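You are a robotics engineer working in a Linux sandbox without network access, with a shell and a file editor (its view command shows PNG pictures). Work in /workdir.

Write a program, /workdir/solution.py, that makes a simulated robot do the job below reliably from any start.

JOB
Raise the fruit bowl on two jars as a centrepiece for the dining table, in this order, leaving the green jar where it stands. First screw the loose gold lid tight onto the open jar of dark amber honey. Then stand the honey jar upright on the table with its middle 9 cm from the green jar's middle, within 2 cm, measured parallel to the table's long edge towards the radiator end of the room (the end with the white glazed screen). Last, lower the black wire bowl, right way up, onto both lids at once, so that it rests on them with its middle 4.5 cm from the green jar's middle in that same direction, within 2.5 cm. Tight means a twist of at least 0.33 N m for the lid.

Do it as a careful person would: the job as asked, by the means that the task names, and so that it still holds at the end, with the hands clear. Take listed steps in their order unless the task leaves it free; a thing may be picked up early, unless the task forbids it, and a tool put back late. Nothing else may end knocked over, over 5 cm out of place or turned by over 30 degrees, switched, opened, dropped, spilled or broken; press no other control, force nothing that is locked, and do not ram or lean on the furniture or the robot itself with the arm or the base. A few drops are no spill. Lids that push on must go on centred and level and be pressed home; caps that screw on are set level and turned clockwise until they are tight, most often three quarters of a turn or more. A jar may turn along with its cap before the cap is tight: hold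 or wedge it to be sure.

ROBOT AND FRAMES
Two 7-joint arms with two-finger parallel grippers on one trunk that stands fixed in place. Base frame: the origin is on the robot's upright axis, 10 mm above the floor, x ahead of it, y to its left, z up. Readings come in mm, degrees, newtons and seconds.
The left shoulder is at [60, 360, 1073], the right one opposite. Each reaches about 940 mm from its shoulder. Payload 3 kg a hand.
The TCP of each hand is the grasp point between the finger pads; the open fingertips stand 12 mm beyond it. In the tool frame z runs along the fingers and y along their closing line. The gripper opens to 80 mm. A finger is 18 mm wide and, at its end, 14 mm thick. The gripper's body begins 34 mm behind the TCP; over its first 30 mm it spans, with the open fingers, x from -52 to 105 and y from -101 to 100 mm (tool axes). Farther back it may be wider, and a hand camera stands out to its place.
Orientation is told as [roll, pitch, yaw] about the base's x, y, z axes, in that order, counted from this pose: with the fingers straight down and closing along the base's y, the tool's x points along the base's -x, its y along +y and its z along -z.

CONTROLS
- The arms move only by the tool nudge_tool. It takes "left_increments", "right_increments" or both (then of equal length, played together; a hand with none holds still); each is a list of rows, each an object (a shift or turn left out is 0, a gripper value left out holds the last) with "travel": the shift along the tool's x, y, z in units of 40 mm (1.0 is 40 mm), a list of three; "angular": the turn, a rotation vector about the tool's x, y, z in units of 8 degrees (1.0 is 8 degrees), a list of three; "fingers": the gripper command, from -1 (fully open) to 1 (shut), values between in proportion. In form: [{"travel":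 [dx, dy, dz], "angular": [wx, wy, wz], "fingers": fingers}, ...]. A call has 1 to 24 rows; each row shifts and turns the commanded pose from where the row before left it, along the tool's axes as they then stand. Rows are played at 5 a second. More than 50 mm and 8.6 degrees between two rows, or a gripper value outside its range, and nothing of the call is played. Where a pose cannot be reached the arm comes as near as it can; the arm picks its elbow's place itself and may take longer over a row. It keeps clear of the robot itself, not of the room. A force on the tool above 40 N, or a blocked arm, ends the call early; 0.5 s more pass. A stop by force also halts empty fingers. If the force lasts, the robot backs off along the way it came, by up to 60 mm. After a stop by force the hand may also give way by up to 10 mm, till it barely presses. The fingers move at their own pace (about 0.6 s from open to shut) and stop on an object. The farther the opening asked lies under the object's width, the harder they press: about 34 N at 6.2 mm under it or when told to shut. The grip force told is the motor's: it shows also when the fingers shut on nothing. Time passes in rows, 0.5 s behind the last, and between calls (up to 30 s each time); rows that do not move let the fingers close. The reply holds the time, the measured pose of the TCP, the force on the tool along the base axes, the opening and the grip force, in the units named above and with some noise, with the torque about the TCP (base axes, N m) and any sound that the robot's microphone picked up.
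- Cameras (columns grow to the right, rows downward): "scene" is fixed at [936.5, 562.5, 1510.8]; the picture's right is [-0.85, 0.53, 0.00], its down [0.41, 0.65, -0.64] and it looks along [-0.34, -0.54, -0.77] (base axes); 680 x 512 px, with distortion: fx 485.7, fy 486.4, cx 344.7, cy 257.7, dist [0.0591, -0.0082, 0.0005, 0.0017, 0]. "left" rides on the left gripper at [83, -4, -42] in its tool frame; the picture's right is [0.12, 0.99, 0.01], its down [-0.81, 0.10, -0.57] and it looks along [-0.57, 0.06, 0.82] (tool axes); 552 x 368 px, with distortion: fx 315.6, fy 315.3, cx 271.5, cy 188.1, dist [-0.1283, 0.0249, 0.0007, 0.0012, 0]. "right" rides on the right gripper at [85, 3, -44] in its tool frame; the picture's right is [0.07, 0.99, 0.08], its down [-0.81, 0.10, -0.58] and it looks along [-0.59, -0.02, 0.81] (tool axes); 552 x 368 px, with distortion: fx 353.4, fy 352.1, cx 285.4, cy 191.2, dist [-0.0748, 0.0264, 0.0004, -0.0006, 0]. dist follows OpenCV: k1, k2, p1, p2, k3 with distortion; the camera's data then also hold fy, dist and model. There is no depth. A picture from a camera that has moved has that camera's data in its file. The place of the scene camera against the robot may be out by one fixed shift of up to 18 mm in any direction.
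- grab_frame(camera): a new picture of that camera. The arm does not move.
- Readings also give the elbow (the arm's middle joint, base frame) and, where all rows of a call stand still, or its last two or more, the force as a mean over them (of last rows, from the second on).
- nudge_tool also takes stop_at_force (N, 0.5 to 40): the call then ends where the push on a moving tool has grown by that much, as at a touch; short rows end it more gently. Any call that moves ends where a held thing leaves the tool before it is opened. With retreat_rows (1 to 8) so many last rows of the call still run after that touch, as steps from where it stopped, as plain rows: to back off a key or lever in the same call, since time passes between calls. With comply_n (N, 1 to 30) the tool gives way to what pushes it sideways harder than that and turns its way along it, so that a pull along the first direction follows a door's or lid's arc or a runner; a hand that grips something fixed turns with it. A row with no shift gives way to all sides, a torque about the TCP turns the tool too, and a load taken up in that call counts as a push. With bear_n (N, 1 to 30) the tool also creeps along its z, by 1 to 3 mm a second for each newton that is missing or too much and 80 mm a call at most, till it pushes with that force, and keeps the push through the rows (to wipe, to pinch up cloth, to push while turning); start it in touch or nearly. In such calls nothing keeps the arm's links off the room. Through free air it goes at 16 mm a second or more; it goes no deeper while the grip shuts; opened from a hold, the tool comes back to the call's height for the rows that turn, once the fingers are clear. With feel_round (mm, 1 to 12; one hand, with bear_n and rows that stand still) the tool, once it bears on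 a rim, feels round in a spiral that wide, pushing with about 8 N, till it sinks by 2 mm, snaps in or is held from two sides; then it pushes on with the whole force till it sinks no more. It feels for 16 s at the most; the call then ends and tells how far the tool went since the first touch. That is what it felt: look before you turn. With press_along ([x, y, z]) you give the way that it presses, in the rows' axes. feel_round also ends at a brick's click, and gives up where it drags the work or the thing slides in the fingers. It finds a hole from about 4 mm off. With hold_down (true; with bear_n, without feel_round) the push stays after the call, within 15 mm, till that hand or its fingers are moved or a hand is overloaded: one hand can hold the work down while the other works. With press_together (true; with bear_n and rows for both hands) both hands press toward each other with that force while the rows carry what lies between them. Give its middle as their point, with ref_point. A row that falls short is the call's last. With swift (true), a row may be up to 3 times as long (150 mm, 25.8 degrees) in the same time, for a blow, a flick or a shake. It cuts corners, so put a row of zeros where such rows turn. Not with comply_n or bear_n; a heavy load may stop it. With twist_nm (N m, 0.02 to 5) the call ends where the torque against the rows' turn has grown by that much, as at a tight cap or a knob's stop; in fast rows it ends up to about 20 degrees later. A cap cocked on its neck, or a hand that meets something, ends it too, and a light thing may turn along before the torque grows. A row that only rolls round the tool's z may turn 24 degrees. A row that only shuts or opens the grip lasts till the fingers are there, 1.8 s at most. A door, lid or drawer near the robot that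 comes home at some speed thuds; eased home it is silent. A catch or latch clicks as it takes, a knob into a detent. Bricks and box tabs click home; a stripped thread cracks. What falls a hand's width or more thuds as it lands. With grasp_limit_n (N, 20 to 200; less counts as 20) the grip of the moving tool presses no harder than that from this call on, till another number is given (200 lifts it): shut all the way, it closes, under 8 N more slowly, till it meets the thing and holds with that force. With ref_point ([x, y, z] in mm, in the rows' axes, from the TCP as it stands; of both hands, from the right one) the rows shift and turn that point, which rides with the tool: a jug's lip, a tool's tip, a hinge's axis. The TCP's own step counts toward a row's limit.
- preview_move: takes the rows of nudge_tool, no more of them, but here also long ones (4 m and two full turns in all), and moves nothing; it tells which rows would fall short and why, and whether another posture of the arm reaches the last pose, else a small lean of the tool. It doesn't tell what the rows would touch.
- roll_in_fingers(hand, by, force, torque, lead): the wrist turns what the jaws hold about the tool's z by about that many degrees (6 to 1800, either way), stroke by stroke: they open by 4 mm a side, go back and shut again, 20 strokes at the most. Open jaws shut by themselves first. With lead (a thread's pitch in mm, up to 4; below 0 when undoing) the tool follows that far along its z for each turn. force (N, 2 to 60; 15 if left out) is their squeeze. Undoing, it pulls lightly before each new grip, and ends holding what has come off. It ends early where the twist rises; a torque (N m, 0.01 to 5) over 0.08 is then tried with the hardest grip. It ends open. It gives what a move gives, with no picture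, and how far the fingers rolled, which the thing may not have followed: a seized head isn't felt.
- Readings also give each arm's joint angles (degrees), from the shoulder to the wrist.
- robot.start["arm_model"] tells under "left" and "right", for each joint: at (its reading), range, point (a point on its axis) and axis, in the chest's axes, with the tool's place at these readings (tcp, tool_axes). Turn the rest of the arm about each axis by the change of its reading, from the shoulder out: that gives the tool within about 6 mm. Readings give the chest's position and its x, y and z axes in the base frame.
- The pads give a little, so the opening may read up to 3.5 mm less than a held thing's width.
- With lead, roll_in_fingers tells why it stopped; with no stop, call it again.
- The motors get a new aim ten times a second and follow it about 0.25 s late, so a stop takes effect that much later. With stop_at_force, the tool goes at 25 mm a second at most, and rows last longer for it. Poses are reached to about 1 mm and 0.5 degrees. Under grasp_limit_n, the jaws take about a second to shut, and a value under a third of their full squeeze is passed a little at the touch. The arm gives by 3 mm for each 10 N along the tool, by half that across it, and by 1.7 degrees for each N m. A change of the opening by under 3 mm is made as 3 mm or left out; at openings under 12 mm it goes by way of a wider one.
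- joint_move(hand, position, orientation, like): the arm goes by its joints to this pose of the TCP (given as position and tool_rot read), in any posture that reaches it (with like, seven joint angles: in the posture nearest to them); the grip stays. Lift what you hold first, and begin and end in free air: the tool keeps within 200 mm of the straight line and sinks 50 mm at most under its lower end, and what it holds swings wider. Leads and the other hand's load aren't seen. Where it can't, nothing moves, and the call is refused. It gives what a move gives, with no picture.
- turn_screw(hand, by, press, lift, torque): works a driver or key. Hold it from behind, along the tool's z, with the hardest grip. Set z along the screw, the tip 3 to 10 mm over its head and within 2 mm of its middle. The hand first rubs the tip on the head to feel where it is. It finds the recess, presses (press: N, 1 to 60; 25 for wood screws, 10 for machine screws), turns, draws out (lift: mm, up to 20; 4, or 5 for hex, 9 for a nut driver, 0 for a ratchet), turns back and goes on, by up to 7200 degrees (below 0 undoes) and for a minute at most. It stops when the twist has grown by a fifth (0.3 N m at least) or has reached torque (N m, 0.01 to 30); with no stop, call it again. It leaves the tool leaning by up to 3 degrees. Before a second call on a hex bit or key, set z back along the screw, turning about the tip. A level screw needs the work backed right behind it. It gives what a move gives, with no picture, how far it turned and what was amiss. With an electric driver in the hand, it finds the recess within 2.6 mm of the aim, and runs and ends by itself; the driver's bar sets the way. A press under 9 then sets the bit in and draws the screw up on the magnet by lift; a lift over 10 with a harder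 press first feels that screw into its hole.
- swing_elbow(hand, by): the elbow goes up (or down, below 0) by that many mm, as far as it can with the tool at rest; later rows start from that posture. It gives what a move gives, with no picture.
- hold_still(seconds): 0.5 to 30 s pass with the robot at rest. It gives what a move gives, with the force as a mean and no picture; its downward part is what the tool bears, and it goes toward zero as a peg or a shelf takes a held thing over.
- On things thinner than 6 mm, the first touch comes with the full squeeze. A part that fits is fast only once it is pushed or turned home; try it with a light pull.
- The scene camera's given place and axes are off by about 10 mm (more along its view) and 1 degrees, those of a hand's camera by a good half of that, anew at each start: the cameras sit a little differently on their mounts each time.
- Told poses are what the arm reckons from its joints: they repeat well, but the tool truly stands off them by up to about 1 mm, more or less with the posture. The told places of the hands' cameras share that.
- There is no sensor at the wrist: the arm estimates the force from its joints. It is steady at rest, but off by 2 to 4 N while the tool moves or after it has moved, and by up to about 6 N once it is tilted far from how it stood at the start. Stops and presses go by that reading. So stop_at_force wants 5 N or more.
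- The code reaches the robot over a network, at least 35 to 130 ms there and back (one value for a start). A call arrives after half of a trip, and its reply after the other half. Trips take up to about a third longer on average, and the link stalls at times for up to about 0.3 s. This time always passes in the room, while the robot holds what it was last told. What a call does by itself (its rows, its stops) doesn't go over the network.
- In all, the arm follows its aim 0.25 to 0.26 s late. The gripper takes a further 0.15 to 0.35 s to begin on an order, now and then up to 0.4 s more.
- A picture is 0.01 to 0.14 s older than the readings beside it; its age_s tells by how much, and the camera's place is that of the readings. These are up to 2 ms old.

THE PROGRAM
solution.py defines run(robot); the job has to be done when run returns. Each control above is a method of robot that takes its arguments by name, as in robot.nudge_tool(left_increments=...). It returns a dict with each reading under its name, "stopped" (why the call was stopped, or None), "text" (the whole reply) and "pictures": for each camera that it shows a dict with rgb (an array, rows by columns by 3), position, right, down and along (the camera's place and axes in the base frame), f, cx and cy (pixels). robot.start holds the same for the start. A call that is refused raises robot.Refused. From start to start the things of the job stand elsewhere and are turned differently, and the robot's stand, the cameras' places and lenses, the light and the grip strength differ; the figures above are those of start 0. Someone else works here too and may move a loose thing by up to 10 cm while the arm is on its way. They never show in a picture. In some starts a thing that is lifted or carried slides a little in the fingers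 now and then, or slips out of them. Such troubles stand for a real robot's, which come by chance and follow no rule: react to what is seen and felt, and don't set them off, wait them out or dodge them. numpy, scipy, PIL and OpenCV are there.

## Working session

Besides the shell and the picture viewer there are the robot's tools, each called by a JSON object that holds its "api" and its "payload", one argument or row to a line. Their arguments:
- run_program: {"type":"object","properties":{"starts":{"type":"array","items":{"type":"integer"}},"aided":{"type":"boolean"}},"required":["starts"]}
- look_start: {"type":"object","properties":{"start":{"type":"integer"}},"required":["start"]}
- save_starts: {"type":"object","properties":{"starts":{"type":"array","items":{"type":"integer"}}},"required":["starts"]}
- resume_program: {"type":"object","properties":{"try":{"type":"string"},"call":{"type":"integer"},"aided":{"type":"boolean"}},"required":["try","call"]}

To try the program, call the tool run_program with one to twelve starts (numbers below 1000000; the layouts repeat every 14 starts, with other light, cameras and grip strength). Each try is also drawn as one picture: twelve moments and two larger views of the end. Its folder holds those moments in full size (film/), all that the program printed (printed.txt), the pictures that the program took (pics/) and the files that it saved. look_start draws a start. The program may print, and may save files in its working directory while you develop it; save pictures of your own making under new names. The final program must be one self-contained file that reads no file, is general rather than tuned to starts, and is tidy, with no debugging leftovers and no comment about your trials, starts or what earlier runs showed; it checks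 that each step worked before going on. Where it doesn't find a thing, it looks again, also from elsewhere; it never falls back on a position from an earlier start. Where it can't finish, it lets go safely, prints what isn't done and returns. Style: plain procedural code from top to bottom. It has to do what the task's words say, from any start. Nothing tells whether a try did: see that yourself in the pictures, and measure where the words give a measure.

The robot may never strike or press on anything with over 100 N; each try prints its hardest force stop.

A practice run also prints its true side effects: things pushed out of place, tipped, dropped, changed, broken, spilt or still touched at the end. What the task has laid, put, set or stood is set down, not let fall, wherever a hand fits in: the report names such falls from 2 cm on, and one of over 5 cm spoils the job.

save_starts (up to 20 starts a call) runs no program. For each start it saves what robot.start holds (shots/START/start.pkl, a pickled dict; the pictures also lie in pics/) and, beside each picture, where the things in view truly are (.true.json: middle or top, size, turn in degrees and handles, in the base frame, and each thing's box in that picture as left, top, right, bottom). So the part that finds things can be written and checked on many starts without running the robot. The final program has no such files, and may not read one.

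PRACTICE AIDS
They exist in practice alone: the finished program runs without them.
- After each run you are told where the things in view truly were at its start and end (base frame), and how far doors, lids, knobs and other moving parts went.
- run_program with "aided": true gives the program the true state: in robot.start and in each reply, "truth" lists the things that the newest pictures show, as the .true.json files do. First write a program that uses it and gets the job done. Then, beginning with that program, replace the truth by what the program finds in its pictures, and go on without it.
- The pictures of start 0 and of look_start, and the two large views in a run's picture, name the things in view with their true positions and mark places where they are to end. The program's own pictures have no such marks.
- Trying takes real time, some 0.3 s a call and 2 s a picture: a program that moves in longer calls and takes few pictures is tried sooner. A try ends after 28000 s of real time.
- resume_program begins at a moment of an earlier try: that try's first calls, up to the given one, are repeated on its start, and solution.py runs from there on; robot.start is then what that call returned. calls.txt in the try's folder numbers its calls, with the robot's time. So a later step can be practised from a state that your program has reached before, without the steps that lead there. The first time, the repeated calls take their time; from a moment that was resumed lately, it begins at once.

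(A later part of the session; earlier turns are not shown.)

View /workdir/tmp/a.png

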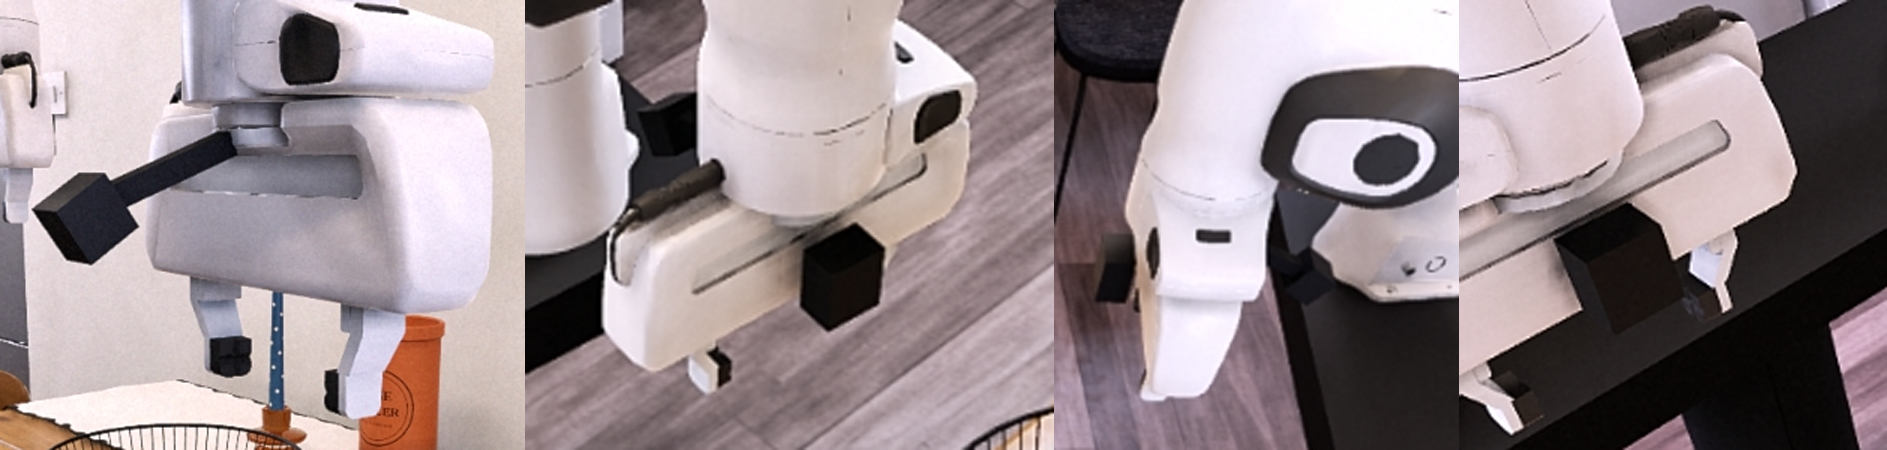

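```bash
mkdir -p /workdir/dev; cd /workdir; cat > dev/lib0.py <<'EOF'
import numpy as np, cv2, pickle
from scipy.spatial.transform import Rotation as Rot
np.set_printoptions(precision=2,suppress=True,linewidth=200)
DOWN=np.diag([-1.,1,-1])
S={}
def ori(yaw=0,pitch=0,roll=0):
    return Rot.from_euler('xyz',[roll,pitch,yaw],degrees=True).as_matrix()@DOWN
def pose(h):
    r=S['r']; a=r[h+'_tool_rot']
    return np.array(r[h+'_position'],float), ori(a[2],a[1],a[0])
def note(r):
    S['r']=r
    for t in r.get('truth',[]) or []:
        S.setdefault('T',{})[t['name']]=t
    return r
def show(h,tag=''):
    r=S['r']
    print(tag,'t',r['time'],'p',r[h+'_position'],'rot',r[h+'_tool_rot'],'F',r[h+'_wrist_force'],'T',r[h+'_wrist_torque'],'w',r[h+'_gripper_width'],'g',r[h+'_grasp_force'],'j7',r[h+'_joint angles'][6],'stop',r['stopped'],r.get('sound',''))
def rows_between(p,R,p1,R1,step=45,turn=8,fingers=None):
    w=Rot.from_matrix(R.T@R1).as_rotvec()
    n=max(1,int(np.ceil(max(np.linalg.norm(p1-p)/step,np.degrees(np.linalg.norm(w))/turn))))
    rows=[]
    for i in range(n):
        Ri=R@Rot.from_rotvec(w*i/n).as_matrix()
        row={'travel':(Ri.T@(p1-p)/n/40).tolist(),'angular':(np.degrees(w)/n/8).tolist()}
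        if fingers is not None: row['fingers']=fingers
        rows.append(row)
    return rows
def play(h,rows,**kw):
    for i in range(0,len(rows),24):
        r=note(S['robot'].nudge_tool(**{h+'_increments':rows[i:i+24]},**kw))
        if r['stopped']: break
    return r
def move(h,p1,R1=None,step=45,turn=8,fingers=None,**kw):
    p,R=pose(h)
    return play(h,rows_between(p,R,np.array(p1,float),R if R1 is None else R1,step,turn,fingers),**kw)
def grip(h,width,**kw):
    return play(h,[{'fingers':float(np.clip(1-width/40,-1,1))}],**kw)
def pic(c):
    r=S['robot'].grab_frame(camera=c)
    note(r)
    return r['pictures'][c]
def begin(robot):
    S.clear(); S['robot']=robot; note(robot.start)
EOF
cat > dev/e1.py <<'EOF'
def run(robot):
    begin(robot); T=S['T']; h='right'
    print(robot.start['truth'])
    lid=np.array(T['lid']['centre']); jar=np.array(T['honey jar']['centre']); tz=T['dining table']['top'][2]
    R=ori(0)
    r=move(h,[lid[0],lid[1],tz+90],R); print(r['text']); print(r.keys(), r['pictures'].keys())
    r=robot.grab_frame(camera=h); print(r.keys()); print(r['text'])
    move(h,[lid[0],lid[1],tz+25],R,step=25); show(h)
    move(h,[lid[0],lid[1],tz+14],R,step=5); show(h)
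    grip(h,0); show(h,'grip'); pic(h)
    move(h,[lid[0],lid[1],tz+140],R,step=25); show(h); pic(h)
    R=ori(60)
    move(h,[jar[0],jar[1],tz+140],R,step=25); show(h); pic(h)
    move(h,[jar[0],jar[1],tz+116],R,step=10); show(h); pic(h)
    r=move(h,[jar[0],jar[1],tz+95],R,step=2,stop_at_force=6); show(h,'touch'); print(r['text']); pic(h); print(T['lid'],T['honey jar'])
    for k in range(10):
        r=play(h,[{'angular':[0,0,0.625]}]*3,bear_n=8); show(h,'turn'); 
        if k==0: print(r['text'])
        pic(h); print(T['lid']['foot_top_z'],T['lid']['yaw'],T['lid']['tilt'],T['honey jar']['centre'],T['honey jar']['yaw'])
    move(h,pose(h)[0],pose(h)[1],fingers=-1); grip(h,80); move(h,pose(h)[0],ori(0)); grip(h,0)
    for k in range(4):
        r=note(robot.roll_in_fingers(hand=h,by=120,force=34,torque=0.45,lead=3)); print(r['text'][:400]); show(h,'roll')
        pic(h); print(T['lid']['foot_top_z'],T['lid']['yaw'],T['lid']['tilt'],T['honey jar']['centre'],T['honey jar']['yaw'])
    grip(h,80); move(h,pose(h)[0]+[0,0,100]); pic(h)
EOF
cat dev/lib0.py dev/e1.py > solution.py
```

```text
(no output)
```

{"api": "run_program", "payload": {
  "starts": [0],
  "aided": true
}}

```text
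start 0: the program crashed; ended at 6 s after 6 calls; force stops 0; side effects: honey jar/cap is still touched; picture: runs/002_start0/film.png
truly, at the start (base frame, mm): honey jar middle [660.0, -70.0, 773.0], turned 165.0 degrees; dining table top [665.0, 36.0, 725.0], turned -175.0 degrees; wire fruit bowl middle [660.0, 212.0, 762.0], turned -73.0 degrees; lid middle [698.0, -232.0, 732.0], turned -175.0 degrees; jar of pesto middle [728.0, 28.0, 775.0], turned -175.0 degrees
truly, at the end (base frame, mm): honey jar middle [660.0, -70.0, 773.0], turned 165.0 degrees; dining table top [665.0, 36.0, 725.0], turned -175.0 degrees; wire fruit bowl middle [660.0, 212.0, 762.0], turned -73.0 degrees; lid middle [698.0, -231.0, 732.0], turned -175.0 degrees; jar of pesto middle [728.0, 28.0, 775.0], turned -175.0 degrees; ramekin middle [777.0, -519.0, 748.0], turned -140.0 degrees; amber candlestick middle [1058.0, -272.0, 755.0], turned -175.0 degrees; spotted candle middle [1057.0, -272.0, 870.0], turned -175.0 degrees; table runner middle [990.0, 63.0, 725.0], its own corners [[1091.0, 826.0, 696.0], [767.0, 795.0, 693.0], [884.0, -688.0, 699.0], [1208.0, -666.0, 704.0]], 100% lying open; daisy vase middle [1107.0, -162.0, 832.0], turned -175.0 degrees
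9.0, 14.0], 'yaw': -175.0, 'tilt': 0, 'foot_top_z': [725.0, 739.0]}, {'name': 'jar of pesto', 'centre': [728.0, 28.0, 775.0], 'size': [68.0, 68.0, 100.0], 'yaw': -175.0, 'tilt': 0, 'foot_top_z': [725.0, 825.0]}]
time: 2.0
left_position: [531.0, 232.1, 1068.8]
left_tool_rot: [0.0, 0.0, 0.0]
left_wrist_force: [-0.6, 0.2, 1.1]
left_wrist_torque: [-0.07, -0.11, 0.0]
left_gripper_width: 80.0
left_grasp_force: 0.0
left_joint angles: [8.7, -9.9, 6.3, 130.2, 1.2, 59.7, 14.3]
left_elbow: [85.1, 347.1, 1398.0]
right_position: [697.6, -232.4, 815.7]
right_tool_rot: [-0.1, 0.2, 0.0]
right_wrist_force: [-0.1, -2.7, -0.1]
right_wrist_torque: [0.55, 0.09, 0.06]
right_gripper_width: 80.0
right_grasp_force: 0.0
right_joint angles: [6.8, 38.0, 4.8, 103.5, -4.8, 38.9, 14.3]
right_elbow: [316.9, -322.1, 1271.1]
right joints allow a turn about the tool's z of: [140.0, -250.0]
chest position: [-0.3, 0.1, 1072.9]
chest axes: [[1.0, 0.0, 0.0003], [0.0, 1.0, -0.0001], [-0.0003, 0.0001, 1.0]]
dict_keys(['stopped', 'text', 'time', 'left_position', 'left_tool_rot', 'left_wrist_force', 'left_wrist_torque', 'left_gripper_width', 'left_grasp_force', 'left_joint angles', 'left_elbow', 'right_position', 'right_tool_rot', 'right_wrist_force', 'right_wrist_torque', 'right_gripper_width', 'right_grasp_force', 'right_joint angles', 'right_elbow', "right joints allow a turn about the tool's z of", 'chest position', 'chest axes', 'truth', 'pictures']) dict_keys([])
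dict_keys(['stopped', 'text', 'taken', 'truth', 'pictures'])
taken
 t 3.2 p [698.6, -232.0, 749.7] rot [-0.1, 0.0, 0.0] F [-0.1, -0.4, 1.1] T [0.17, 0.06, 0.07] w 80.0 g 0.0 j7 14.8 stop None 
 t 4.3 p [698.2, -232.3, 738.8] rot [0.3, -0.2, 0.0] F [-0.3, 0.0, 1.2] T [0.12, 0.15, -0.04] w 80.0 g 0.1 j7 14.4 stop None 
grip t 6.3 p [698.2, -232.4, 738.7] rot [0.3, -0.2, 0.0] F [-0.1, 0.0, 1.4] T [0.13, 0.17, -0.05] w 58.1 g 33.8 j7 14.4 stop None 
Traceback (most recent call last):
  File "solution.py", line 55, in run
    move(h,[lid[0],lid[1],tz+140],R,step=25); show(h); pic(h)
    ~~~~^^^^^^^^^^^^^^^^^^^^^^^^^^^^^^^^^^^^
  File "solution.py", line 35, in move
    p,R=pose(h)
        ~~~~^^^
  File "solution.py", line 9, in pose
    r=S['r']; a=r[h+'_tool_rot']
                ~^^^^^^^^^^^^^^^
KeyError: 'right_tool_rot'
```

```bash
cd /workdir; sed -i "s/    S\['r'\]=r$/    if 'time' in r: S['r']=r/" dev/lib0.py; sed -i "s/; print(r\['text'\]); print(r.keys(), r\['pictures'\].keys())//; /print(robot.start/d; /grab_frame/d; s/print(r\['text'\]\[:400\])/extra(r)/; s/print(r\['text'\])/extra(r)/" dev/e1.py
cat >> dev/lib0.py <<'EOF'
def extra(r):
    print('   >>',[l for l in r['text'].split('\n') if not l.startswith(('time:','left_','right_','chest','right joints allow','left joints allow'))], [k for k in r if k not in S['robot'].start and 'allow' not in k])
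EOF
cat dev/lib0.py dev/e1.py > solution.py
```

```text
(no output)
```

{"api": "run_program", "payload": {
  "starts": [0],
  "aided": true
}}

```text
start 0: the program ran to its end; ended at 52 s after 48 calls; force stops 1, the hardest at 40 N; side effects: honey jar is still touched; picture: runs/003_start0/film.png
truly, at the start (base frame, mm): honey jar middle [660.0, -70.0, 773.0], turned 165.0 degrees; dining table top [665.0, 36.0, 725.0], turned -175.0 degrees; wire fruit bowl middle [660.0, 212.0, 762.0], turned -73.0 degrees; lid middle [698.0, -232.0, 732.0], turned -175.0 degrees; jar of pesto middle [728.0, 28.0, 775.0], turned -175.0 degrees
truly, at the end (base frame, mm): honey jar middle [662.0, -68.0, 871.0], turned 128.0 degrees; dining table top [665.0, 36.0, 725.0], turned -175.0 degrees; wire fruit bowl middle [660.0, 212.0, 762.0], turned -73.0 degrees; jar of pesto middle [728.0, 28.0, 775.0], turned -175.0 degrees; lid middle [701.0, -228.0, 732.0], turned -171.0 degrees; table runner middle [990.0, 63.0, 725.0], its own corners [[1091.0, 826.0, 696.0], [767.0, 795.0, 693.0], [884.0, -688.0, 699.0], [1208.0, -666.0, 704.0]], 100% lying open; spotted candle middle [1057.0, -272.0, 870.0], turned -175.0 degrees
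-171.0 0 [661.0, -69.0, 773.0] 133.0
turn t 23.3 p [660.9, -69.9, 804.5] rot [0.4, 0.1, -44.8] F [2.5, -1.6, 9.6] T [0.2, 0.25, 0.01] w 0.0 g 25.9 j7 67.7 stop None 
[725.0, 739.0] -171.0 0 [661.0, -69.0, 773.0] 123.0
turn t 24.5 p [661.1, -70.0, 804.5] rot [0.3, 0.4, -59.7] F [-0.4, 1.1, 6.6] T [0.0, -0.05, 0.1] w 0.0 g 26.7 j7 80.5 stop None 
[725.0, 739.0] -171.0 0 [661.0, -69.0, 773.0] 115.0
turn t 25.7 p [660.9, -69.9, 803.9] rot [0.1, 0.0, -74.7] F [-0.1, -0.6, 6.7] T [-0.15, 0.08, 0.1] w 0.0 g 27.2 j7 94.1 stop None 
[725.0, 739.0] -171.0 0 [660.0, -69.0, 773.0] 107.0
turn t 26.9 p [661.1, -69.4, 804.5] rot [0.1, 0.3, -89.8] F [0.6, 1.2, 7.5] T [-0.07, 0.17, -0.05] w 0.0 g 25.9 j7 107.2 stop None 
[725.0, 739.0] -171.0 0 [661.0, -69.0, 773.0] 96.0
   >> ['stops so far: 1, the hardest at 40 N', 'fingers rolled: 0.0', 'strokes: 0', 'stopped: the jaws are shut, and hold nothing'] ['left_mean force', 'right_mean force', 'stops so far', 'fingers rolled', 'strokes']
roll t 38.5 p [663.0, -67.5, 815.4] rot [0.2, -0.1, -56.2] F [-0.1, -1.2, -0.5] T [0.26, -0.05, 0.05] w 0.0 g 26.4 j7 78.1 stop the jaws are shut, and hold nothing 
[725.0, 739.0] -171.0 0 [663.0, -67.0, 773.0] 128.0
   >> ['stops so far: 1, the hardest at 40 N', 'fingers rolled: 0.0', 'strokes: 0', 'stopped: the jaws are shut, and hold nothing'] ['left_mean force', 'right_mean force', 'stops so far', 'fingers rolled', 'strokes']
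roll t 40.6 p [663.0, -67.5, 815.4] rot [0.2, -0.1, -56.2] F [-0.3, -1.3, -0.4] T [0.27, -0.07, 0.04] w 0.0 g 26.3 j7 78.1 stop the jaws are shut, and hold nothing 
[725.0, 739.0] -171.0 0 [663.0, -67.0, 773.0] 128.0
   >> ['stops so far: 1, the hardest at 40 N', 'fingers rolled: 0.0', 'strokes: 0', 'stopped: the jaws are shut, and hold nothing'] ['left_mean force', 'right_mean force', 'stops so far', 'fingers rolled', 'strokes']
roll t 42.7 p [663.0, -67.5, 815.4] rot [0.2, -0.1, -56.2] F [-0.1, -1.4, -0.5] T [0.28, -0.05, 0.05] w 0.0 g 26.2 j7 78.1 stop the jaws are shut, and hold nothing 
[725.0, 739.0] -171.0 0 [663.0, -67.0, 773.0] 128.0
   >> ['stops so far: 1, the hardest at 40 N', 'fingers rolled: 0.0', 'strokes: 0', 'stopped: the jaws are shut, and hold nothing'] ['left_mean force', 'right_mean force', 'stops so far', 'fingers rolled', 'strokes']
roll t 44.8 p [663.0, -67.5, 815.4] rot [0.2, -0.1, -56.2] F [0.0, -1.2, -0.4] T [0.25, -0.04, 0.04] w 0.0 g 26.6 j7 78.1 stop the jaws are shut, and hold nothing 
[725.0, 739.0] -171.0 0 [663.0, -67.0, 773.0] 128.0
```

```bash
cd /workdir; ls runs/003_start0 runs/003_start0/pics | head -30; head -14 runs/003_start0/printed.txt; head -12 runs/003_start0/calls.txt | cut -c1-200
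cat > dev/mont.py <<'EOF'
import sys,cv2,numpy as np
out=sys.argv[1]; n=int(sys.argv[2]); sc=float(sys.argv[3]); fs=sys.argv[4:]
ims=[cv2.imread(f) for f in fs]; h,w=ims[0].shape[:2]; w=int(w*sc);h=int(h*sc)
ims=[cv2.resize(i,(w,h),interpolation=cv2.INTER_AREA if sc<1 else cv2.INTER_CUBIC) for i in ims]
for f,i in zip(fs,ims): cv2.putText(i,'/'.join(f.split('/')[1::2])[:-4],(4,14),0,0.45,(0,255,0),1)
while len(ims)%n: ims.append(ims[0]*0)
cv2.imwrite(out,np.vstack([np.hstack(ims[i:i+n]) for i in range(0,len(ims),n)]))
EOF
python3 dev/mont.py tmp/a.png 2 1 $(ls runs/003_start0/pics/*right.png | head -3 | tail -2)
```

```text
runs/003_start0:
calls.txt
film
film.png
pics
printed.txt
solution.py

runs/003_start0/pics:
000_left.json
000_left.png
000_right.json
000_right.png
000_scene.json
000_scene.png
006_right.json
006_right.png
008_right.json
008_right.png
010_right.json
010_right.png
013_right.json
013_right.png
015_right.json
015_right.png
017_right.json
017_right.png
020_right.json
020_right.png
022_right.json
 t 3.1 p [697.8, -231.0, 749.6] rot [-0.1, 0.1, 0.0] F [0.4, -1.3, 1.5] T [0.26, 0.13, 0.02] w 80.0 g 0.1 j7 14.9 stop None 
 t 4.3 p [698.3, -232.3, 739.6] rot [0.3, -0.2, 0.0] F [0.2, -0.7, 1.4] T [0.14, 0.17, 0.01] w 80.0 g 0.1 j7 14.5 stop None 
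grip t 6.4 p [698.4, -232.3, 739.4] rot [0.3, -0.2, 0.0] F [-0.2, -1.0, -0.2] T [0.11, 0.09, 0.03] w 58.1 g 34.2 j7 14.5 stop None 
 t 8.5 p [697.9, -232.1, 855.1] rot [-0.2, 0.2, 0.0] F [1.0, -1.7, 0.3] T [0.34, 0.02, -0.05] w 0.0 g 26.4 j7 14.0 stop stopped in row 6 (right hand): the held thing left the tool; the commanded pose is now the measured one 
 t 10.7 p [659.4, -69.8, 865.5] rot [-0.1, 0.1, 60.3] F [1.6, -0.6, 0.0] T [0.13, 0.13, -0.01] w 0.0 g 26.1 j7 -25.4 stop None 
 t 11.9 p [660.1, -70.0, 840.9] rot [-0.1, 0.0, 59.6] F [0.8, -2.2, 0.5] T [0.32, 0.12, 0.14] w 0.0 g 26.3 j7 -24.4 stop None 
touch t 14.7 p [660.3, -70.0, 819.5] rot [0.0, 0.0, 60.1] F [-0.1, -0.8, 0.8] T [0.3, -0.01, -0.07] w 0.0 g 26.4 j7 -24.4 stop None 
   >> [] []
{'name': 'lid', 'centre': [701.0, -228.0, 732.0], 'size': [60.0, 59.0, 14.0], 'yaw': -171.0, 'tilt': 0, 'foot_top_z': [725.0, 739.0]} {'name': 'honey jar', 'centre': [660.0, -70.0, 773.0], 'size': [70.0, 70.0, 96.0], 'yaw': 165.0, 'tilt': 0, 'foot_top_z': [725.0, 821.0]}
turn t 15.9 p [660.8, -70.0, 810.5] rot [0.0, 0.0, 45.2] F [0.6, -0.9, 1.5] T [0.33, 0.13, -0.06] w 0.0 g 26.9 j7 -11.2 stop None 
   >> [] []
[725.0, 739.0] -171.0 0 [660.0, -70.0, 773.0] 165.0
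turn t 17.2 p [660.3, -70.3, 805.7] rot [0.1, -0.1, 30.0] F [-0.4, -2.9, 1.7] T [0.37, 0.14, -0.03] w 0.0 g 26.5 j7 2.2 stop None 
[725.0, 739.0] -171.0 0 [660.0, -70.0, 773.0] 165.0
1 2.0 s nudge_tool
2 3.1 s nudge_tool
3 4.3 s nudge_tool
4 6.4 s nudge_tool
5 6.4 s grab_frame
6 8.5 s nudge_tool
7 8.5 s grab_frame
8 10.7 s nudge_tool
9 10.7 s grab_frame
10 11.9 s nudge_tool
11 12.0 s grab_frame
12 14.7 s nudge_tool
```

View /workdir/tmp/a.png

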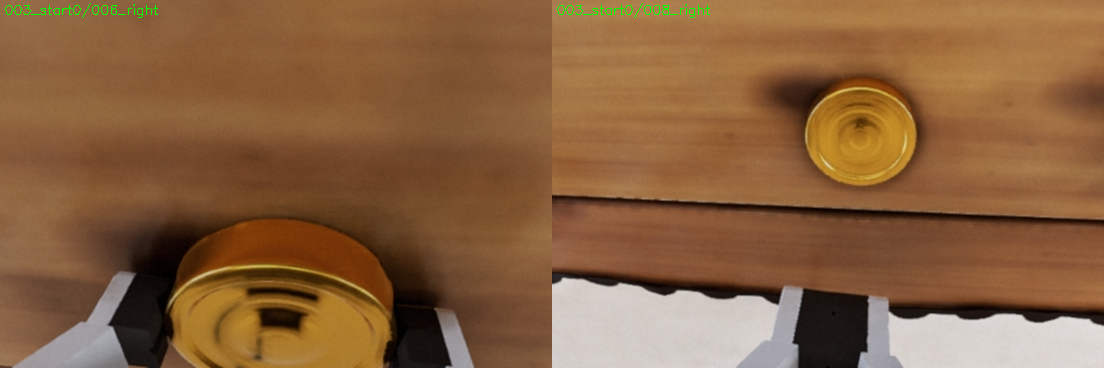

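```bash
cd /workdir; cat > dev/e1.py <<'EOF'
def tr():
    T=S['T']; print('      lid',T['lid']['centre'],T['lid']['yaw'],T['lid']['tilt'],'jar',T['honey jar']['centre'],T['honey jar']['yaw'])
def run(robot):
    begin(robot); T=S['T']; h='right'
    R=ori(0); tz=T['dining table']['top'][2]
    for k in range(3):
        lid=np.array(T['lid']['centre'])
        r=move(h,[lid[0],lid[1],tz+90],R,fingers=-1); pic(h)
        lid=np.array(T['lid']['centre'])
        move(h,[lid[0],lid[1],tz+35],R,step=25)
        move(h,[lid[0],lid[1],tz+14],R,step=5)
        grip(h,0); show(h,'grip'); pic(h)
        r=move(h,[lid[0],lid[1],tz+140],R,step=25); show(h); extra(r); pic(h); tr()
        if not r['stopped']: break
    R=ori(60); jar=np.array(T['honey jar']['centre'])
    move(h,[jar[0],jar[1],tz+140],R,step=25); pic(h)
    jar=np.array(T['honey jar']['centre'])
    move(h,[jar[0],jar[1],tz+116],R,step=10); show(h); pic(h); tr()
    if S['r'][h+'_gripper_width']<30: return
    r=move(h,[jar[0],jar[1],tz+95],R,step=2,stop_at_force=6); show(h,'touch'); extra(r); pic(h); tr()
    for k in range(6):
        r=play(h,[{'angular':[0,0,1]}]*3,bear_n=8); show(h,'turn'); 
        if k==0: extra(r)
        pic(h); tr()
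    grip(h,80); move(h,pose(h)[0],ori(0)); grip(h,0)
    for k in range(4):
        r=note(robot.roll_in_fingers(hand=h,by=120,force=34,torque=0.45,lead=3)); extra(r); show(h,'roll')
        pic(h); tr()
    grip(h,80); move(h,pose(h)[0]+[0,0,100]); pic(h)
EOF
cat dev/lib0.py dev/e1.py > solution.py
```

```text
(no output)
```

{"api": "run_program", "payload": {
  "starts": [0],
  "aided": true
}}

```text
start 0: the program ran to its end; ended at 93 s after 40 calls; force stops 0; side effects: none; picture: runs/004_start0/film.png
truly, at the start (base frame, mm): honey jar middle [660.0, -70.0, 773.0], turned 165.0 degrees; dining table top [665.0, 36.0, 725.0], turned -175.0 degrees; wire fruit bowl middle [660.0, 212.0, 762.0], turned -73.0 degrees; lid middle [698.0, -232.0, 732.0], turned -175.0 degrees; jar of pesto middle [728.0, 28.0, 775.0], turned -175.0 degrees
truly, at the end (base frame, mm): honey jar middle [660.0, -65.0, 773.0], turned 162.0 degrees; dining table top [665.0, 36.0, 725.0], turned -175.0 degrees; wire fruit bowl middle [660.0, 212.0, 762.0], turned -73.0 degrees; lid middle [660.0, -65.0, 818.0], turned -17.0 degrees; jar of pesto middle [728.0, 28.0, 775.0], turned -175.0 degrees; table runner middle [990.0, 63.0, 725.0], its own corners [[1091.0, 826.0, 696.0], [767.0, 795.0, 693.0], [884.0, -688.0, 699.0], [1208.0, -666.0, 704.0]], 100% lying open
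9.7, -69.3, 827.9] rot [0.1, 0.2, 36.0] F [-0.3, -1.3, -3.3] T [0.19, 0.04, -0.02] w 58.2 g 33.5 j7 -3.2 stop None 
   >> [] []
      lid [659.0, -69.0, 821.0] -139.0 1 jar [659.0, -69.0, 774.0] 161.0
turn t 16.4 p [660.4, -68.5, 827.4] rot [0.2, -0.3, 12.4] F [-3.9, -0.8, 8.6] T [0.59, 0.17, 0.04] w 58.2 g 33.7 j7 17.8 stop None 
      lid [660.0, -68.0, 821.0] -163.0 1 jar [659.0, -68.0, 774.0] 153.0
turn t 17.6 p [660.5, -67.6, 827.1] rot [0.4, -0.6, -11.8] F [-1.4, 1.6, 7.5] T [0.24, 0.22, -0.02] w 58.1 g 34.5 j7 39.5 stop None 
      lid [660.0, -67.0, 821.0] 173.0 0 jar [660.0, -67.0, 773.0] 148.0
turn t 18.8 p [661.5, -68.0, 826.9] rot [0.6, -0.3, -35.6] F [-0.1, 1.3, 5.8] T [0.16, -0.07, -0.06] w 58.1 g 34.0 j7 60.5 stop None 
      lid [661.0, -67.0, 821.0] 149.0 1 jar [661.0, -66.0, 774.0] 144.0
turn t 20.1 p [662.3, -67.9, 826.8] rot [0.6, -0.1, -59.8] F [0.0, 1.6, 8.0] T [-0.07, 0.04, -0.02] w 58.2 g 34.2 j7 82.0 stop None 
      lid [662.0, -67.0, 820.0] 125.0 1 jar [662.0, -66.0, 774.0] 141.0
turn t 21.3 p [662.8, -68.1, 826.5] rot [0.6, -0.1, -83.8] F [3.7, 0.4, 7.7] T [0.05, 0.13, -0.11] w 58.1 g 33.8 j7 103.4 stop None 
      lid [662.0, -67.0, 820.0] 100.0 1 jar [663.0, -67.0, 773.0] 137.0
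   >> ['fingers rolled: 120.0', 'strokes: 3'] ['left_mean force', 'right_mean force', 'fingers rolled', 'strokes']
roll t 42.9 p [659.9, -71.5, 821.3] rot [0.0, 0.1, -0.4] F [1.2, -1.1, 0.3] T [0.31, 0.18, -0.17] w 73.6 g 0.1 j7 28.6 stop None 
      lid [658.0, -72.0, 819.0] -20.0 0 jar [658.0, -72.0, 773.0] 51.0
   >> ['fingers rolled: 120.0', 'strokes: 3'] ['left_mean force', 'right_mean force', 'fingers rolled', 'strokes']
roll t 58.8 p [660.8, -70.4, 821.8] rot [0.0, -0.1, -0.5] F [0.2, -1.7, -0.2] T [0.32, -0.04, 0.16] w 73.8 g 0.0 j7 28.7 stop None 
      lid [661.0, -67.0, 819.0] -140.0 0 jar [661.0, -67.0, 773.0] -34.0
   >> ['fingers rolled: 120.0', 'strokes: 3'] ['left_mean force', 'right_mean force', 'fingers rolled', 'strokes']
roll t 74.7 p [659.4, -70.2, 821.4] rot [0.2, 0.2, -0.4] F [-0.2, -1.0, 0.4] T [0.19, 0.11, 0.02] w 74.0 g 0.1 j7 28.2 stop None 
      lid [659.0, -72.0, 819.0] 101.0 0 jar [659.0, -72.0, 773.0] -116.0
   >> ['fingers rolled: 120.0', 'strokes: 3'] ['left_mean force', 'right_mean force', 'fingers rolled', 'strokes']
roll t 90.9 p [660.7, -68.8, 821.1] rot [0.2, 0.2, -0.4] F [-2.0, -0.7, -0.8] T [0.2, -0.05, -0.13] w 73.6 g 0.0 j7 28.1 stop None 
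      lid [660.0, -65.0, 818.0] -17.0 0 jar [660.0, -65.0, 773.0] 162.0
```

```bash
cd /workdir; head -16 runs/004_start0/printed.txt; ls runs/004_start0/pics/*right.png | head -12;  python3 dev/mont.py tmp/a.png 3 1 $(ls runs/004_start0/pics/*right.png | head -8 | tail -6)
```

```text
grip t 6.7 p [698.5, -232.2, 738.9] rot [0.3, -0.2, 0.0] F [-0.2, -0.3, 1.1] T [0.08, -0.03, 0.09] w 58.1 g 33.8 j7 14.5 stop None 
 t 8.5 p [697.5, -232.0, 864.7] rot [-0.1, -0.1, 0.0] F [0.5, -1.6, -0.5] T [0.29, -0.06, -0.02] w 58.1 g 33.5 j7 13.9 stop None 
   >> [] []
      lid [697.0, -231.0, 858.0] -175.0 0 jar [660.0, -70.0, 773.0] 165.0
 t 11.9 p [659.7, -69.5, 841.3] rot [0.2, 0.1, 60.2] F [0.3, -2.4, 0.8] T [0.36, 0.08, 0.14] w 58.1 g 33.8 j7 -25.1 stop None 
      lid [659.0, -69.0, 835.0] -115.0 0 jar [660.0, -70.0, 773.0] 165.0
touch t 14.0 p [660.6, -69.6, 834.5] rot [-0.1, 0.3, 60.2] F [0.5, -0.4, -1.2] T [0.22, 0.05, 0.07] w 58.2 g 34.1 j7 -24.8 stop stopped in row 7 (right hand): the force on the tool changed by as much as was asked; the commanded pose now lies on the row's line, as far along as the tool got 
   >> ["stopped in row 7 (right hand): the force on the tool changed by as much as was asked; the commanded pose now lies on the row's line, as far along as the tool got"] ['stopped in row 7 (right hand)']
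      lid [660.0, -69.0, 828.0] -115.0 1 jar [660.0, -70.0, 773.0] 165.0
turn t 15.2 p [659.7, -69.3, 827.9] rot [0.1, 0.2, 36.0] F [-0.3, -1.3, -3.3] T [0.19, 0.04, -0.02] w 58.2 g 33.5 j7 -3.2 stop None 
   >> [] []
      lid [659.0, -69.0, 821.0] -139.0 1 jar [659.0, -69.0, 774.0] 161.0
turn t 16.4 p [660.4, -68.5, 827.4] rot [0.2, -0.3, 12.4] F [-3.9, -0.8, 8.6] T [0.59, 0.17, 0.04] w 58.2 g 33.7 j7 17.8 stop None 
      lid [660.0, -68.0, 821.0] -163.0 1 jar [659.0, -68.0, 774.0] 153.0
turn t 17.6 p [660.5, -67.6, 827.1] rot [0.4, -0.6, -11.8] F [-1.4, 1.6, 7.5] T [0.24, 0.22, -0.02] w 58.1 g 34.5 j7 39.5 stop None 
      lid [660.0, -67.0, 821.0] 173.0 0 jar [660.0, -67.0, 773.0] 148.0
runs/004_start0/pics/000_right.png
runs/004_start0/pics/002_right.png
runs/004_start0/pics/007_right.png
runs/004_start0/pics/009_right.png
runs/004_start0/pics/011_right.png
runs/004_start0/pics/014_right.png
runs/004_start0/pics/016_right.png
runs/004_start0/pics/018_right.png
runs/004_start0/pics/020_right.png
runs/004_start0/pics/023_right.png
runs/004_start0/pics/025_right.png
runs/004_start0/pics/027_right.png
```

View /workdir/tmp/a.png

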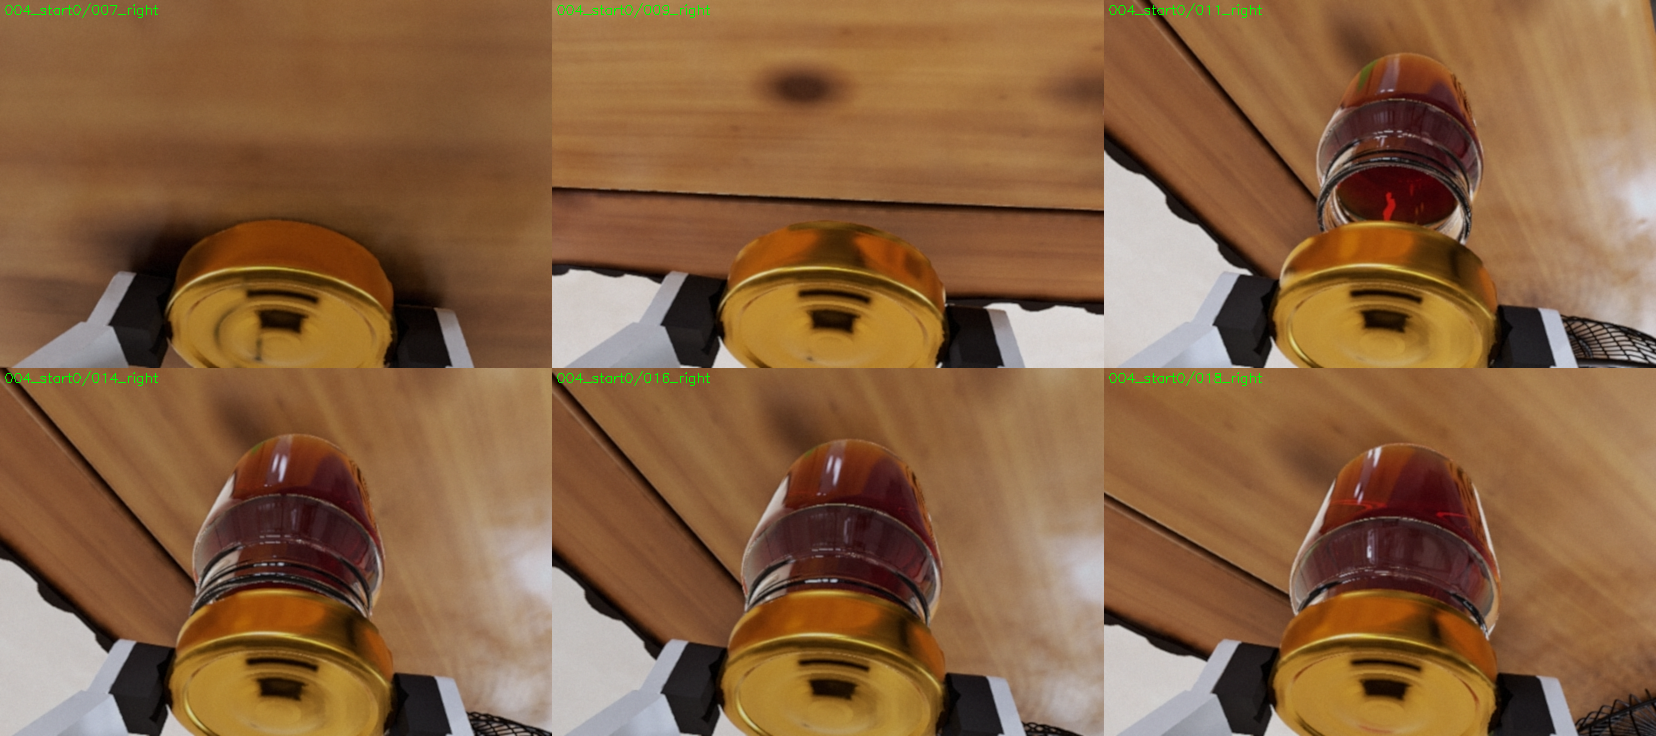

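```bash
cd /workdir; sed -n 12,30p runs/004_start0/calls.txt | tr '\n' ';'; cat > dev/e2.py <<'EOF'
def tr():
    T=S['T']; return f"lid {T['lid']['centre']} {T['lid']['tilt']} jar {T['honey jar']['centre'][:2]} {T['honey jar']['yaw']} rel {(T['honey jar']['yaw']-T['lid']['yaw'])%360}"
def tq(h,n=4):
    v=[]
    for i in range(n):
        r=note(S['robot'].hold_still(seconds=0.5)); v.append(r[h+'_wrist_torque'][2])
    return v
def run(robot):
    begin(robot); h='right'; pic(h)
    for s in range(4):
        grip(h,72); move(h,pose(h)[0],ori(60)); grip(h,0)
        r=play(h,[{}]*8,bear_n=28); show(h,'press')
        for k in range(4):
            r=play(h,[{'angular':[0,0,1]}]*4,bear_n=28); q=tq(h)
            pic(h); print(r[h+'_position'],r[h+'_tool_rot'][2],r[h+'_wrist_force'],r[h+'_wrist_torque'][2],q,r['stopped'],tr())
    grip(h,80); move(h,pose(h)[0]+[0,0,100]); pic(h)
EOF
cat dev/lib0.py dev/e2.py > solution.py
```

```text
12 12.0 s grab_frame;13 14.0 s nudge_tool;14 14.0 s grab_frame;15 15.2 s nudge_tool;16 15.2 s grab_frame;17 16.4 s nudge_tool;18 16.4 s grab_frame;19 17.6 s nudge_tool;20 17.7 s grab_frame;21 18.8 s nudge_tool;22 18.9 s grab_frame;23 20.1 s nudge_tool;24 20.1 s grab_frame;25 21.3 s nudge_tool;26 21.3 s grab_frame;27 22.9 s nudge_tool;28 25.7 s nudge_tool;29 27.4 s nudge_tool;30 42.9 s roll_in_fingers;
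```

{"api": "resume_program", "payload": {
  "try": "004_start0",
  "call": 17,
  "aided": true
}}

```text
start 0: the program ran to its end; ended at 147 s after 116 calls; force stops 0; side effects: none; picture: runs/005_start0/film.png
truly, at the start (base frame, mm): honey jar middle [660.0, -70.0, 773.0], turned 165.0 degrees; dining table top [665.0, 36.0, 725.0], turned -175.0 degrees; wire fruit bowl middle [660.0, 212.0, 762.0], turned -73.0 degrees; lid middle [698.0, -232.0, 732.0], turned -175.0 degrees; jar of pesto middle [728.0, 28.0, 775.0], turned -175.0 degrees
truly, at the end (base frame, mm): honey jar middle [659.0, -52.0, 773.0], turned -12.0 degrees; dining table top [665.0, 36.0, 725.0], turned -175.0 degrees; wire fruit bowl middle [660.0, 212.0, 762.0], turned -73.0 degrees; lid middle [659.0, -52.0, 820.0], turned -21.0 degrees; jar of pesto middle [728.0, 28.0, 775.0], turned -175.0 degrees; table runner middle [990.0, 63.0, 725.0], its own corners [[1091.0, 826.0, 696.0], [767.0, 795.0, 693.0], [884.0, -688.0, 699.0], [1208.0, -666.0, 704.0]], 100% lying open; spotted candle middle [1057.0, -272.0, 870.0], turned -175.0 degrees
 -0.12, -0.14, -0.15] None lid [660.0, -67.0, 820.0] 0 jar [659.0, -67.0] 150.0 rel 19.0
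[661.6, -67.1, 818.1] -36.2 [-7.2, -1.7, 26.8] 0.0 [-0.03, -0.04, -0.06, -0.03] None lid [660.0, -66.0, 820.0] 0 jar [660.0, -66.0] 147.0 rel 48.0
[661.3, -67.4, 817.8] -68.0 [-5.9, -1.2, 29.3] 0.1 [0.05, 0.08, 0.09, 0.08] None lid [660.0, -66.0, 819.0] 0 jar [660.0, -66.0] 147.0 rel 81.0
press t 56.0 p [660.2, -69.8, 802.9] rot [0.0, 0.4, 59.8] F [-10.0, -5.0, 28.8] T [-0.13, 0.41, -0.06] w 65.0 g 33.6 j7 -24.3 stop None 
[664.7, -69.3, 803.4] 28.5 [0.6, -3.9, 26.0] 0.38 [0.12, 0.18, 0.02, 0.03] None lid [652.0, -74.0, 819.0] 0 jar [652.0, -74.0] 158.0 rel 80.0
[664.7, -70.1, 803.0] -3.8 [0.4, -5.5, 28.9] -0.02 [0.23, 0.13, 0.02, 0.19] None lid [651.0, -68.0, 819.0] 0 jar [651.0, -68.0] 129.0 rel 81.0
[664.0, -69.5, 802.4] -35.5 [-3.7, -4.7, 30.7] 0.12 [0.13, 0.01, 0.13, 0.1] None lid [652.0, -60.0, 819.0] 0 jar [652.0, -60.0] 98.0 rel 80.0
[663.1, -68.5, 801.7] -67.8 [0.0, -0.7, 26.2] 0.15 [0.08, 0.01, -0.05, -0.05] None lid [657.0, -54.0, 819.0] 0 jar [657.0, -54.0] 68.0 rel 81.0
press t 88.6 p [661.7, -68.4, 792.2] rot [0.0, 0.4, 60.3] F [-6.3, -5.1, 29.9] T [0.32, 0.39, -0.08] w 67.1 g 34.0 j7 -24.7 stop None 
[662.9, -65.0, 792.1] 28.6 [-4.2, 1.7, 25.4] 0.1 [-0.03, -0.01, -0.04, 0.02] None lid [650.0, -70.0, 820.0] 0 jar [650.0, -70.0] 121.0 rel 44.0
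[665.7, -66.5, 792.4] -3.6 [0.1, -1.0, 30.6] 0.05 [-0.16, -0.1, 0.17, 0.03] None lid [651.0, -65.0, 820.0] 0 jar [651.0, -65.0] 89.0 rel 44.0
[665.8, -67.3, 792.2] -35.8 [3.9, 2.8, 26.0] 0.04 [0.0, 0.01, 0.01, -0.01] None lid [653.0, -58.0, 820.0] 0 jar [653.0, -58.0] 57.0 rel 44.0
[665.0, -67.9, 792.4] -67.6 [-1.7, -1.4, 29.7] 0.09 [0.03, -0.09, -0.12, -0.03] None lid [659.0, -54.0, 820.0] 0 jar [659.0, -54.0] 25.0 rel 44.0
press t 121.2 p [662.4, -68.3, 792.5] rot [-0.1, -0.4, 59.7] F [-5.5, -3.0, 27.4] T [0.1, -0.02, -0.09] w 66.6 g 33.7 j7 -24.5 stop None 
[664.6, -66.6, 792.5] 28.1 [-0.7, 0.9, 26.9] 0.28 [0.16, -0.01, 0.18, -0.03] None lid [650.0, -73.0, 820.0] 0 jar [650.0, -73.0] 81.0 rel 6.0
[665.9, -67.5, 792.7] -4.0 [3.9, 2.2, 30.3] 0.23 [0.28, 0.18, 0.24, 0.21] None lid [649.0, -65.0, 820.0] 0 jar [649.0, -65.0] 51.0 rel 8.0
[665.3, -68.0, 792.7] -36.1 [-3.0, -3.3, 30.4] -0.06 [-0.07, 0.03, 0.04, 0.05] None lid [651.0, -57.0, 820.0] 0 jar [651.0, -57.0] 19.0 rel 8.0
[665.8, -69.1, 792.5] -68.1 [2.5, -1.5, 28.0] 0.11 [0.03, 0.02, 0.02, 0.05] None lid [659.0, -53.0, 820.0] 0 jar [659.0, -53.0] -12.0 rel 9.0
```

```bash
cd /workdir; cat > dev/e2.py <<'EOF'
def tr():
    T=S['T']; return f"lid {T['lid']['centre']} {T['lid']['tilt']} jar {T['honey jar']['yaw']} rel {(T['honey jar']['yaw']-T['lid']['yaw'])%360}"
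def tq(h,n=4):
    v=[]
    for i in range(n):
        r=note(S['robot'].hold_still(seconds=0.5)); v.append(r[h+'_wrist_torque'][2])
    return round(float(np.mean(v)),2),r[h+'_wrist_force'][2]
def run(robot):
    begin(robot); h='right'; pic(h)
    for s in range(5):
        play(h,[{'travel':[0,0,-0.3*S['r'][h+'_wrist_force'][2]/40]}])
        c=np.array(S['T']['lid']['centre'])+[0,0,6]
        grip(h,72); move(h,c,ori(60)); move(h,c,ori(60)); grip(h,0)
        r=play(h,[{}]*8,bear_n=28)
        for k in range(4):
            r=play(h,[{'angular':[0,0,1]}]*4,bear_n=28); q=tq(h)
            pic(h); print(r[h+'_position'],r[h+'_wrist_force'],r[h+'_wrist_torque'][2],q,r['stopped'] or '',tr())
            if 'sound' in r['text'] or 'heard' in r['text']: extra(r)
    play(h,[{'travel':[0,0,-0.3*S['r'][h+'_wrist_force'][2]/40]}])
    grip(h,80); move(h,pose(h)[0]+[0,0,100]); pic(h)
EOF
cat dev/lib0.py dev/e2.py > solution.py
```

```text
(no output)
```

{"api": "resume_program", "payload": {
  "try": "004_start0",
  "call": 17,
  "aided": true
}}

```text
start 0: the program ran to its end; ended at 184 s after 155 calls; force stops 2, the hardest at 45 N; side effects: none; picture: runs/006_start0/film.png
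truly, at the start (base frame, mm): honey jar middle [660.0, -70.0, 773.0], turned 165.0 degrees; dining table top [665.0, 36.0, 725.0], turned -175.0 degrees; wire fruit bowl middle [660.0, 212.0, 762.0], turned -73.0 degrees; lid middle [698.0, -232.0, 732.0], turned -175.0 degrees; jar of pesto middle [728.0, 28.0, 775.0], turned -175.0 degrees
truly, at the end (base frame, mm): honey jar middle [672.0, -47.0, 773.0], turned 121.0 degrees; dining table top [665.0, 36.0, 725.0], turned -175.0 degrees; wire fruit bowl middle [660.0, 212.0, 762.0], turned -73.0 degrees; lid middle [672.0, -47.0, 818.0], turned -84.0 degrees; jar of pesto middle [728.0, 28.0, 775.0], turned -175.0 degrees; table runner middle [990.0, 63.0, 725.0], its own corners [[1091.0, 826.0, 696.0], [767.0, 795.0, 693.0], [884.0, -688.0, 699.0], [1208.0, -666.0, 704.0]], 100% lying open; spotted candle middle [1057.0, -272.0, 870.0], turned -175.0 degrees
[661.2, -67.6, 824.3] [-6.4, -4.7, 25.9] -0.01 (-0.1, 26.8)  lid [659.0, -67.0, 820.0] 0 jar 153.0 rel 350.0
[661.3, -66.9, 824.0] [-6.0, -3.7, 25.8] -0.03 (-0.05, 25.1)  lid [659.0, -66.0, 820.0] 0 jar 149.0 rel 18.0
[661.3, -67.3, 823.7] [-7.7, -4.2, 29.6] 0.19 (0.18, 30.6)  lid [659.0, -65.0, 820.0] 0 jar 148.0 rel 50.0
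[661.0, -67.6, 823.2] [-9.4, -6.4, 30.5] 0.11 (0.12, 28.0)  lid [660.0, -65.0, 819.0] 0 jar 147.0 rel 81.0
[661.9, -64.7, 823.1] [-6.7, -7.5, 27.2] -0.12 (-0.15, 27.2)  lid [660.0, -64.0, 819.0] 1 jar 146.0 rel 112.0
[661.7, -61.8, 822.5] [-4.9, -0.5, 28.5] -0.04 (-0.09, 28.6)  lid [660.0, -61.0, 819.0] 0 jar 137.0 rel 135.0
[661.5, -62.4, 821.9] [-4.0, -0.9, 27.2] 0.04 (0.07, 27.7)  lid [660.0, -61.0, 818.0] 0 jar 137.0 rel 167.0
[662.2, -60.6, 821.6] [-3.5, 1.7, 28.0] 0.28 (0.23, 26.9)  lid [661.0, -58.0, 818.0] 0 jar 128.0 rel 190.0
[663.0, -56.1, 821.8] [0.7, 2.1, 23.4] 0.04 (0.04, 24.9)  lid [663.0, -55.0, 818.0] 0 jar 102.0 rel 196.0
[664.9, -57.7, 821.7] [2.3, 0.2, 27.3] 0.22 (0.19, 27.0)  lid [665.0, -57.0, 818.0] 0 jar 73.0 rel 199.0
[664.6, -59.4, 821.4] [2.9, -3.5, 27.3] 0.29 (0.27, 27.7)  lid [665.0, -59.0, 818.0] 0 jar 43.0 rel 201.0
[663.5, -54.3, 820.6] [1.6, 3.9, 24.2] 0.14 (0.12, 25.8)  lid [663.0, -54.0, 818.0] 0 jar 12.0 rel 201.0
[669.1, -49.8, 821.6] [1.2, 1.8, 23.5] -0.05 (-0.06, 23.3)  lid [667.0, -50.0, 818.0] 0 jar -19.0 rel 202.0
[670.1, -52.8, 821.7] [0.9, -0.8, 31.5] 0.44 (0.36, 31.2)  lid [668.0, -52.0, 818.0] 0 jar -50.0 rel 203.0
[670.0, -54.2, 821.5] [2.5, -3.7, 28.3] 0.31 (0.26, 28.6)  lid [668.0, -52.0, 818.0] 0 jar -81.0 rel 204.0
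[668.4, -54.1, 821.6] [-2.0, -5.2, 27.5] 0.47 (0.41, 27.2)  lid [667.0, -52.0, 818.0] 0 jar -113.0 rel 204.0
[673.8, -48.4, 821.7] [1.3, 2.0, 25.8] 0.22 (0.17, 25.6)  lid [673.0, -48.0, 818.0] 0 jar -144.0 rel 205.0
[674.5, -50.5, 821.7] [2.2, -0.4, 28.2] 0.3 (0.25, 28.4)  lid [674.0, -50.0, 818.0] 0 jar -176.0 rel 205.0
[672.5, -48.7, 820.7] [-2.7, -2.2, 29.1] 0.23 (0.17, 28.7)  lid [672.0, -48.0, 818.0] 0 jar 153.0 rel 205.0
[673.7, -46.9, 820.4] [0.7, 3.5, 28.5] 0.15 (0.15, 28.1)  lid [673.0, -46.0, 818.0] 0 jar 121.0 rel 205.0
```

```bash
cd /workdir; head -10 runs/006_start0/printed.txt
```

```text
[661.2, -67.6, 824.3] [-6.4, -4.7, 25.9] -0.01 (-0.1, 26.8)  lid [659.0, -67.0, 820.0] 0 jar 153.0 rel 350.0
[661.3, -66.9, 824.0] [-6.0, -3.7, 25.8] -0.03 (-0.05, 25.1)  lid [659.0, -66.0, 820.0] 0 jar 149.0 rel 18.0
[661.3, -67.3, 823.7] [-7.7, -4.2, 29.6] 0.19 (0.18, 30.6)  lid [659.0, -65.0, 820.0] 0 jar 148.0 rel 50.0
[661.0, -67.6, 823.2] [-9.4, -6.4, 30.5] 0.11 (0.12, 28.0)  lid [660.0, -65.0, 819.0] 0 jar 147.0 rel 81.0
[661.9, -64.7, 823.1] [-6.7, -7.5, 27.2] -0.12 (-0.15, 27.2)  lid [660.0, -64.0, 819.0] 1 jar 146.0 rel 112.0
[661.7, -61.8, 822.5] [-4.9, -0.5, 28.5] -0.04 (-0.09, 28.6)  lid [660.0, -61.0, 819.0] 0 jar 137.0 rel 135.0
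[661.5, -62.4, 821.9] [-4.0, -0.9, 27.2] 0.04 (0.07, 27.7)  lid [660.0, -61.0, 818.0] 0 jar 137.0 rel 167.0
[662.2, -60.6, 821.6] [-3.5, 1.7, 28.0] 0.28 (0.23, 26.9)  lid [661.0, -58.0, 818.0] 0 jar 128.0 rel 190.0
[663.0, -56.1, 821.8] [0.7, 2.1, 23.4] 0.04 (0.04, 24.9)  lid [663.0, -55.0, 818.0] 0 jar 102.0 rel 196.0
[664.9, -57.7, 821.7] [2.3, 0.2, 27.3] 0.22 (0.19, 27.0)  lid [665.0, -57.0, 818.0] 0 jar 73.0 rel 199.0
```

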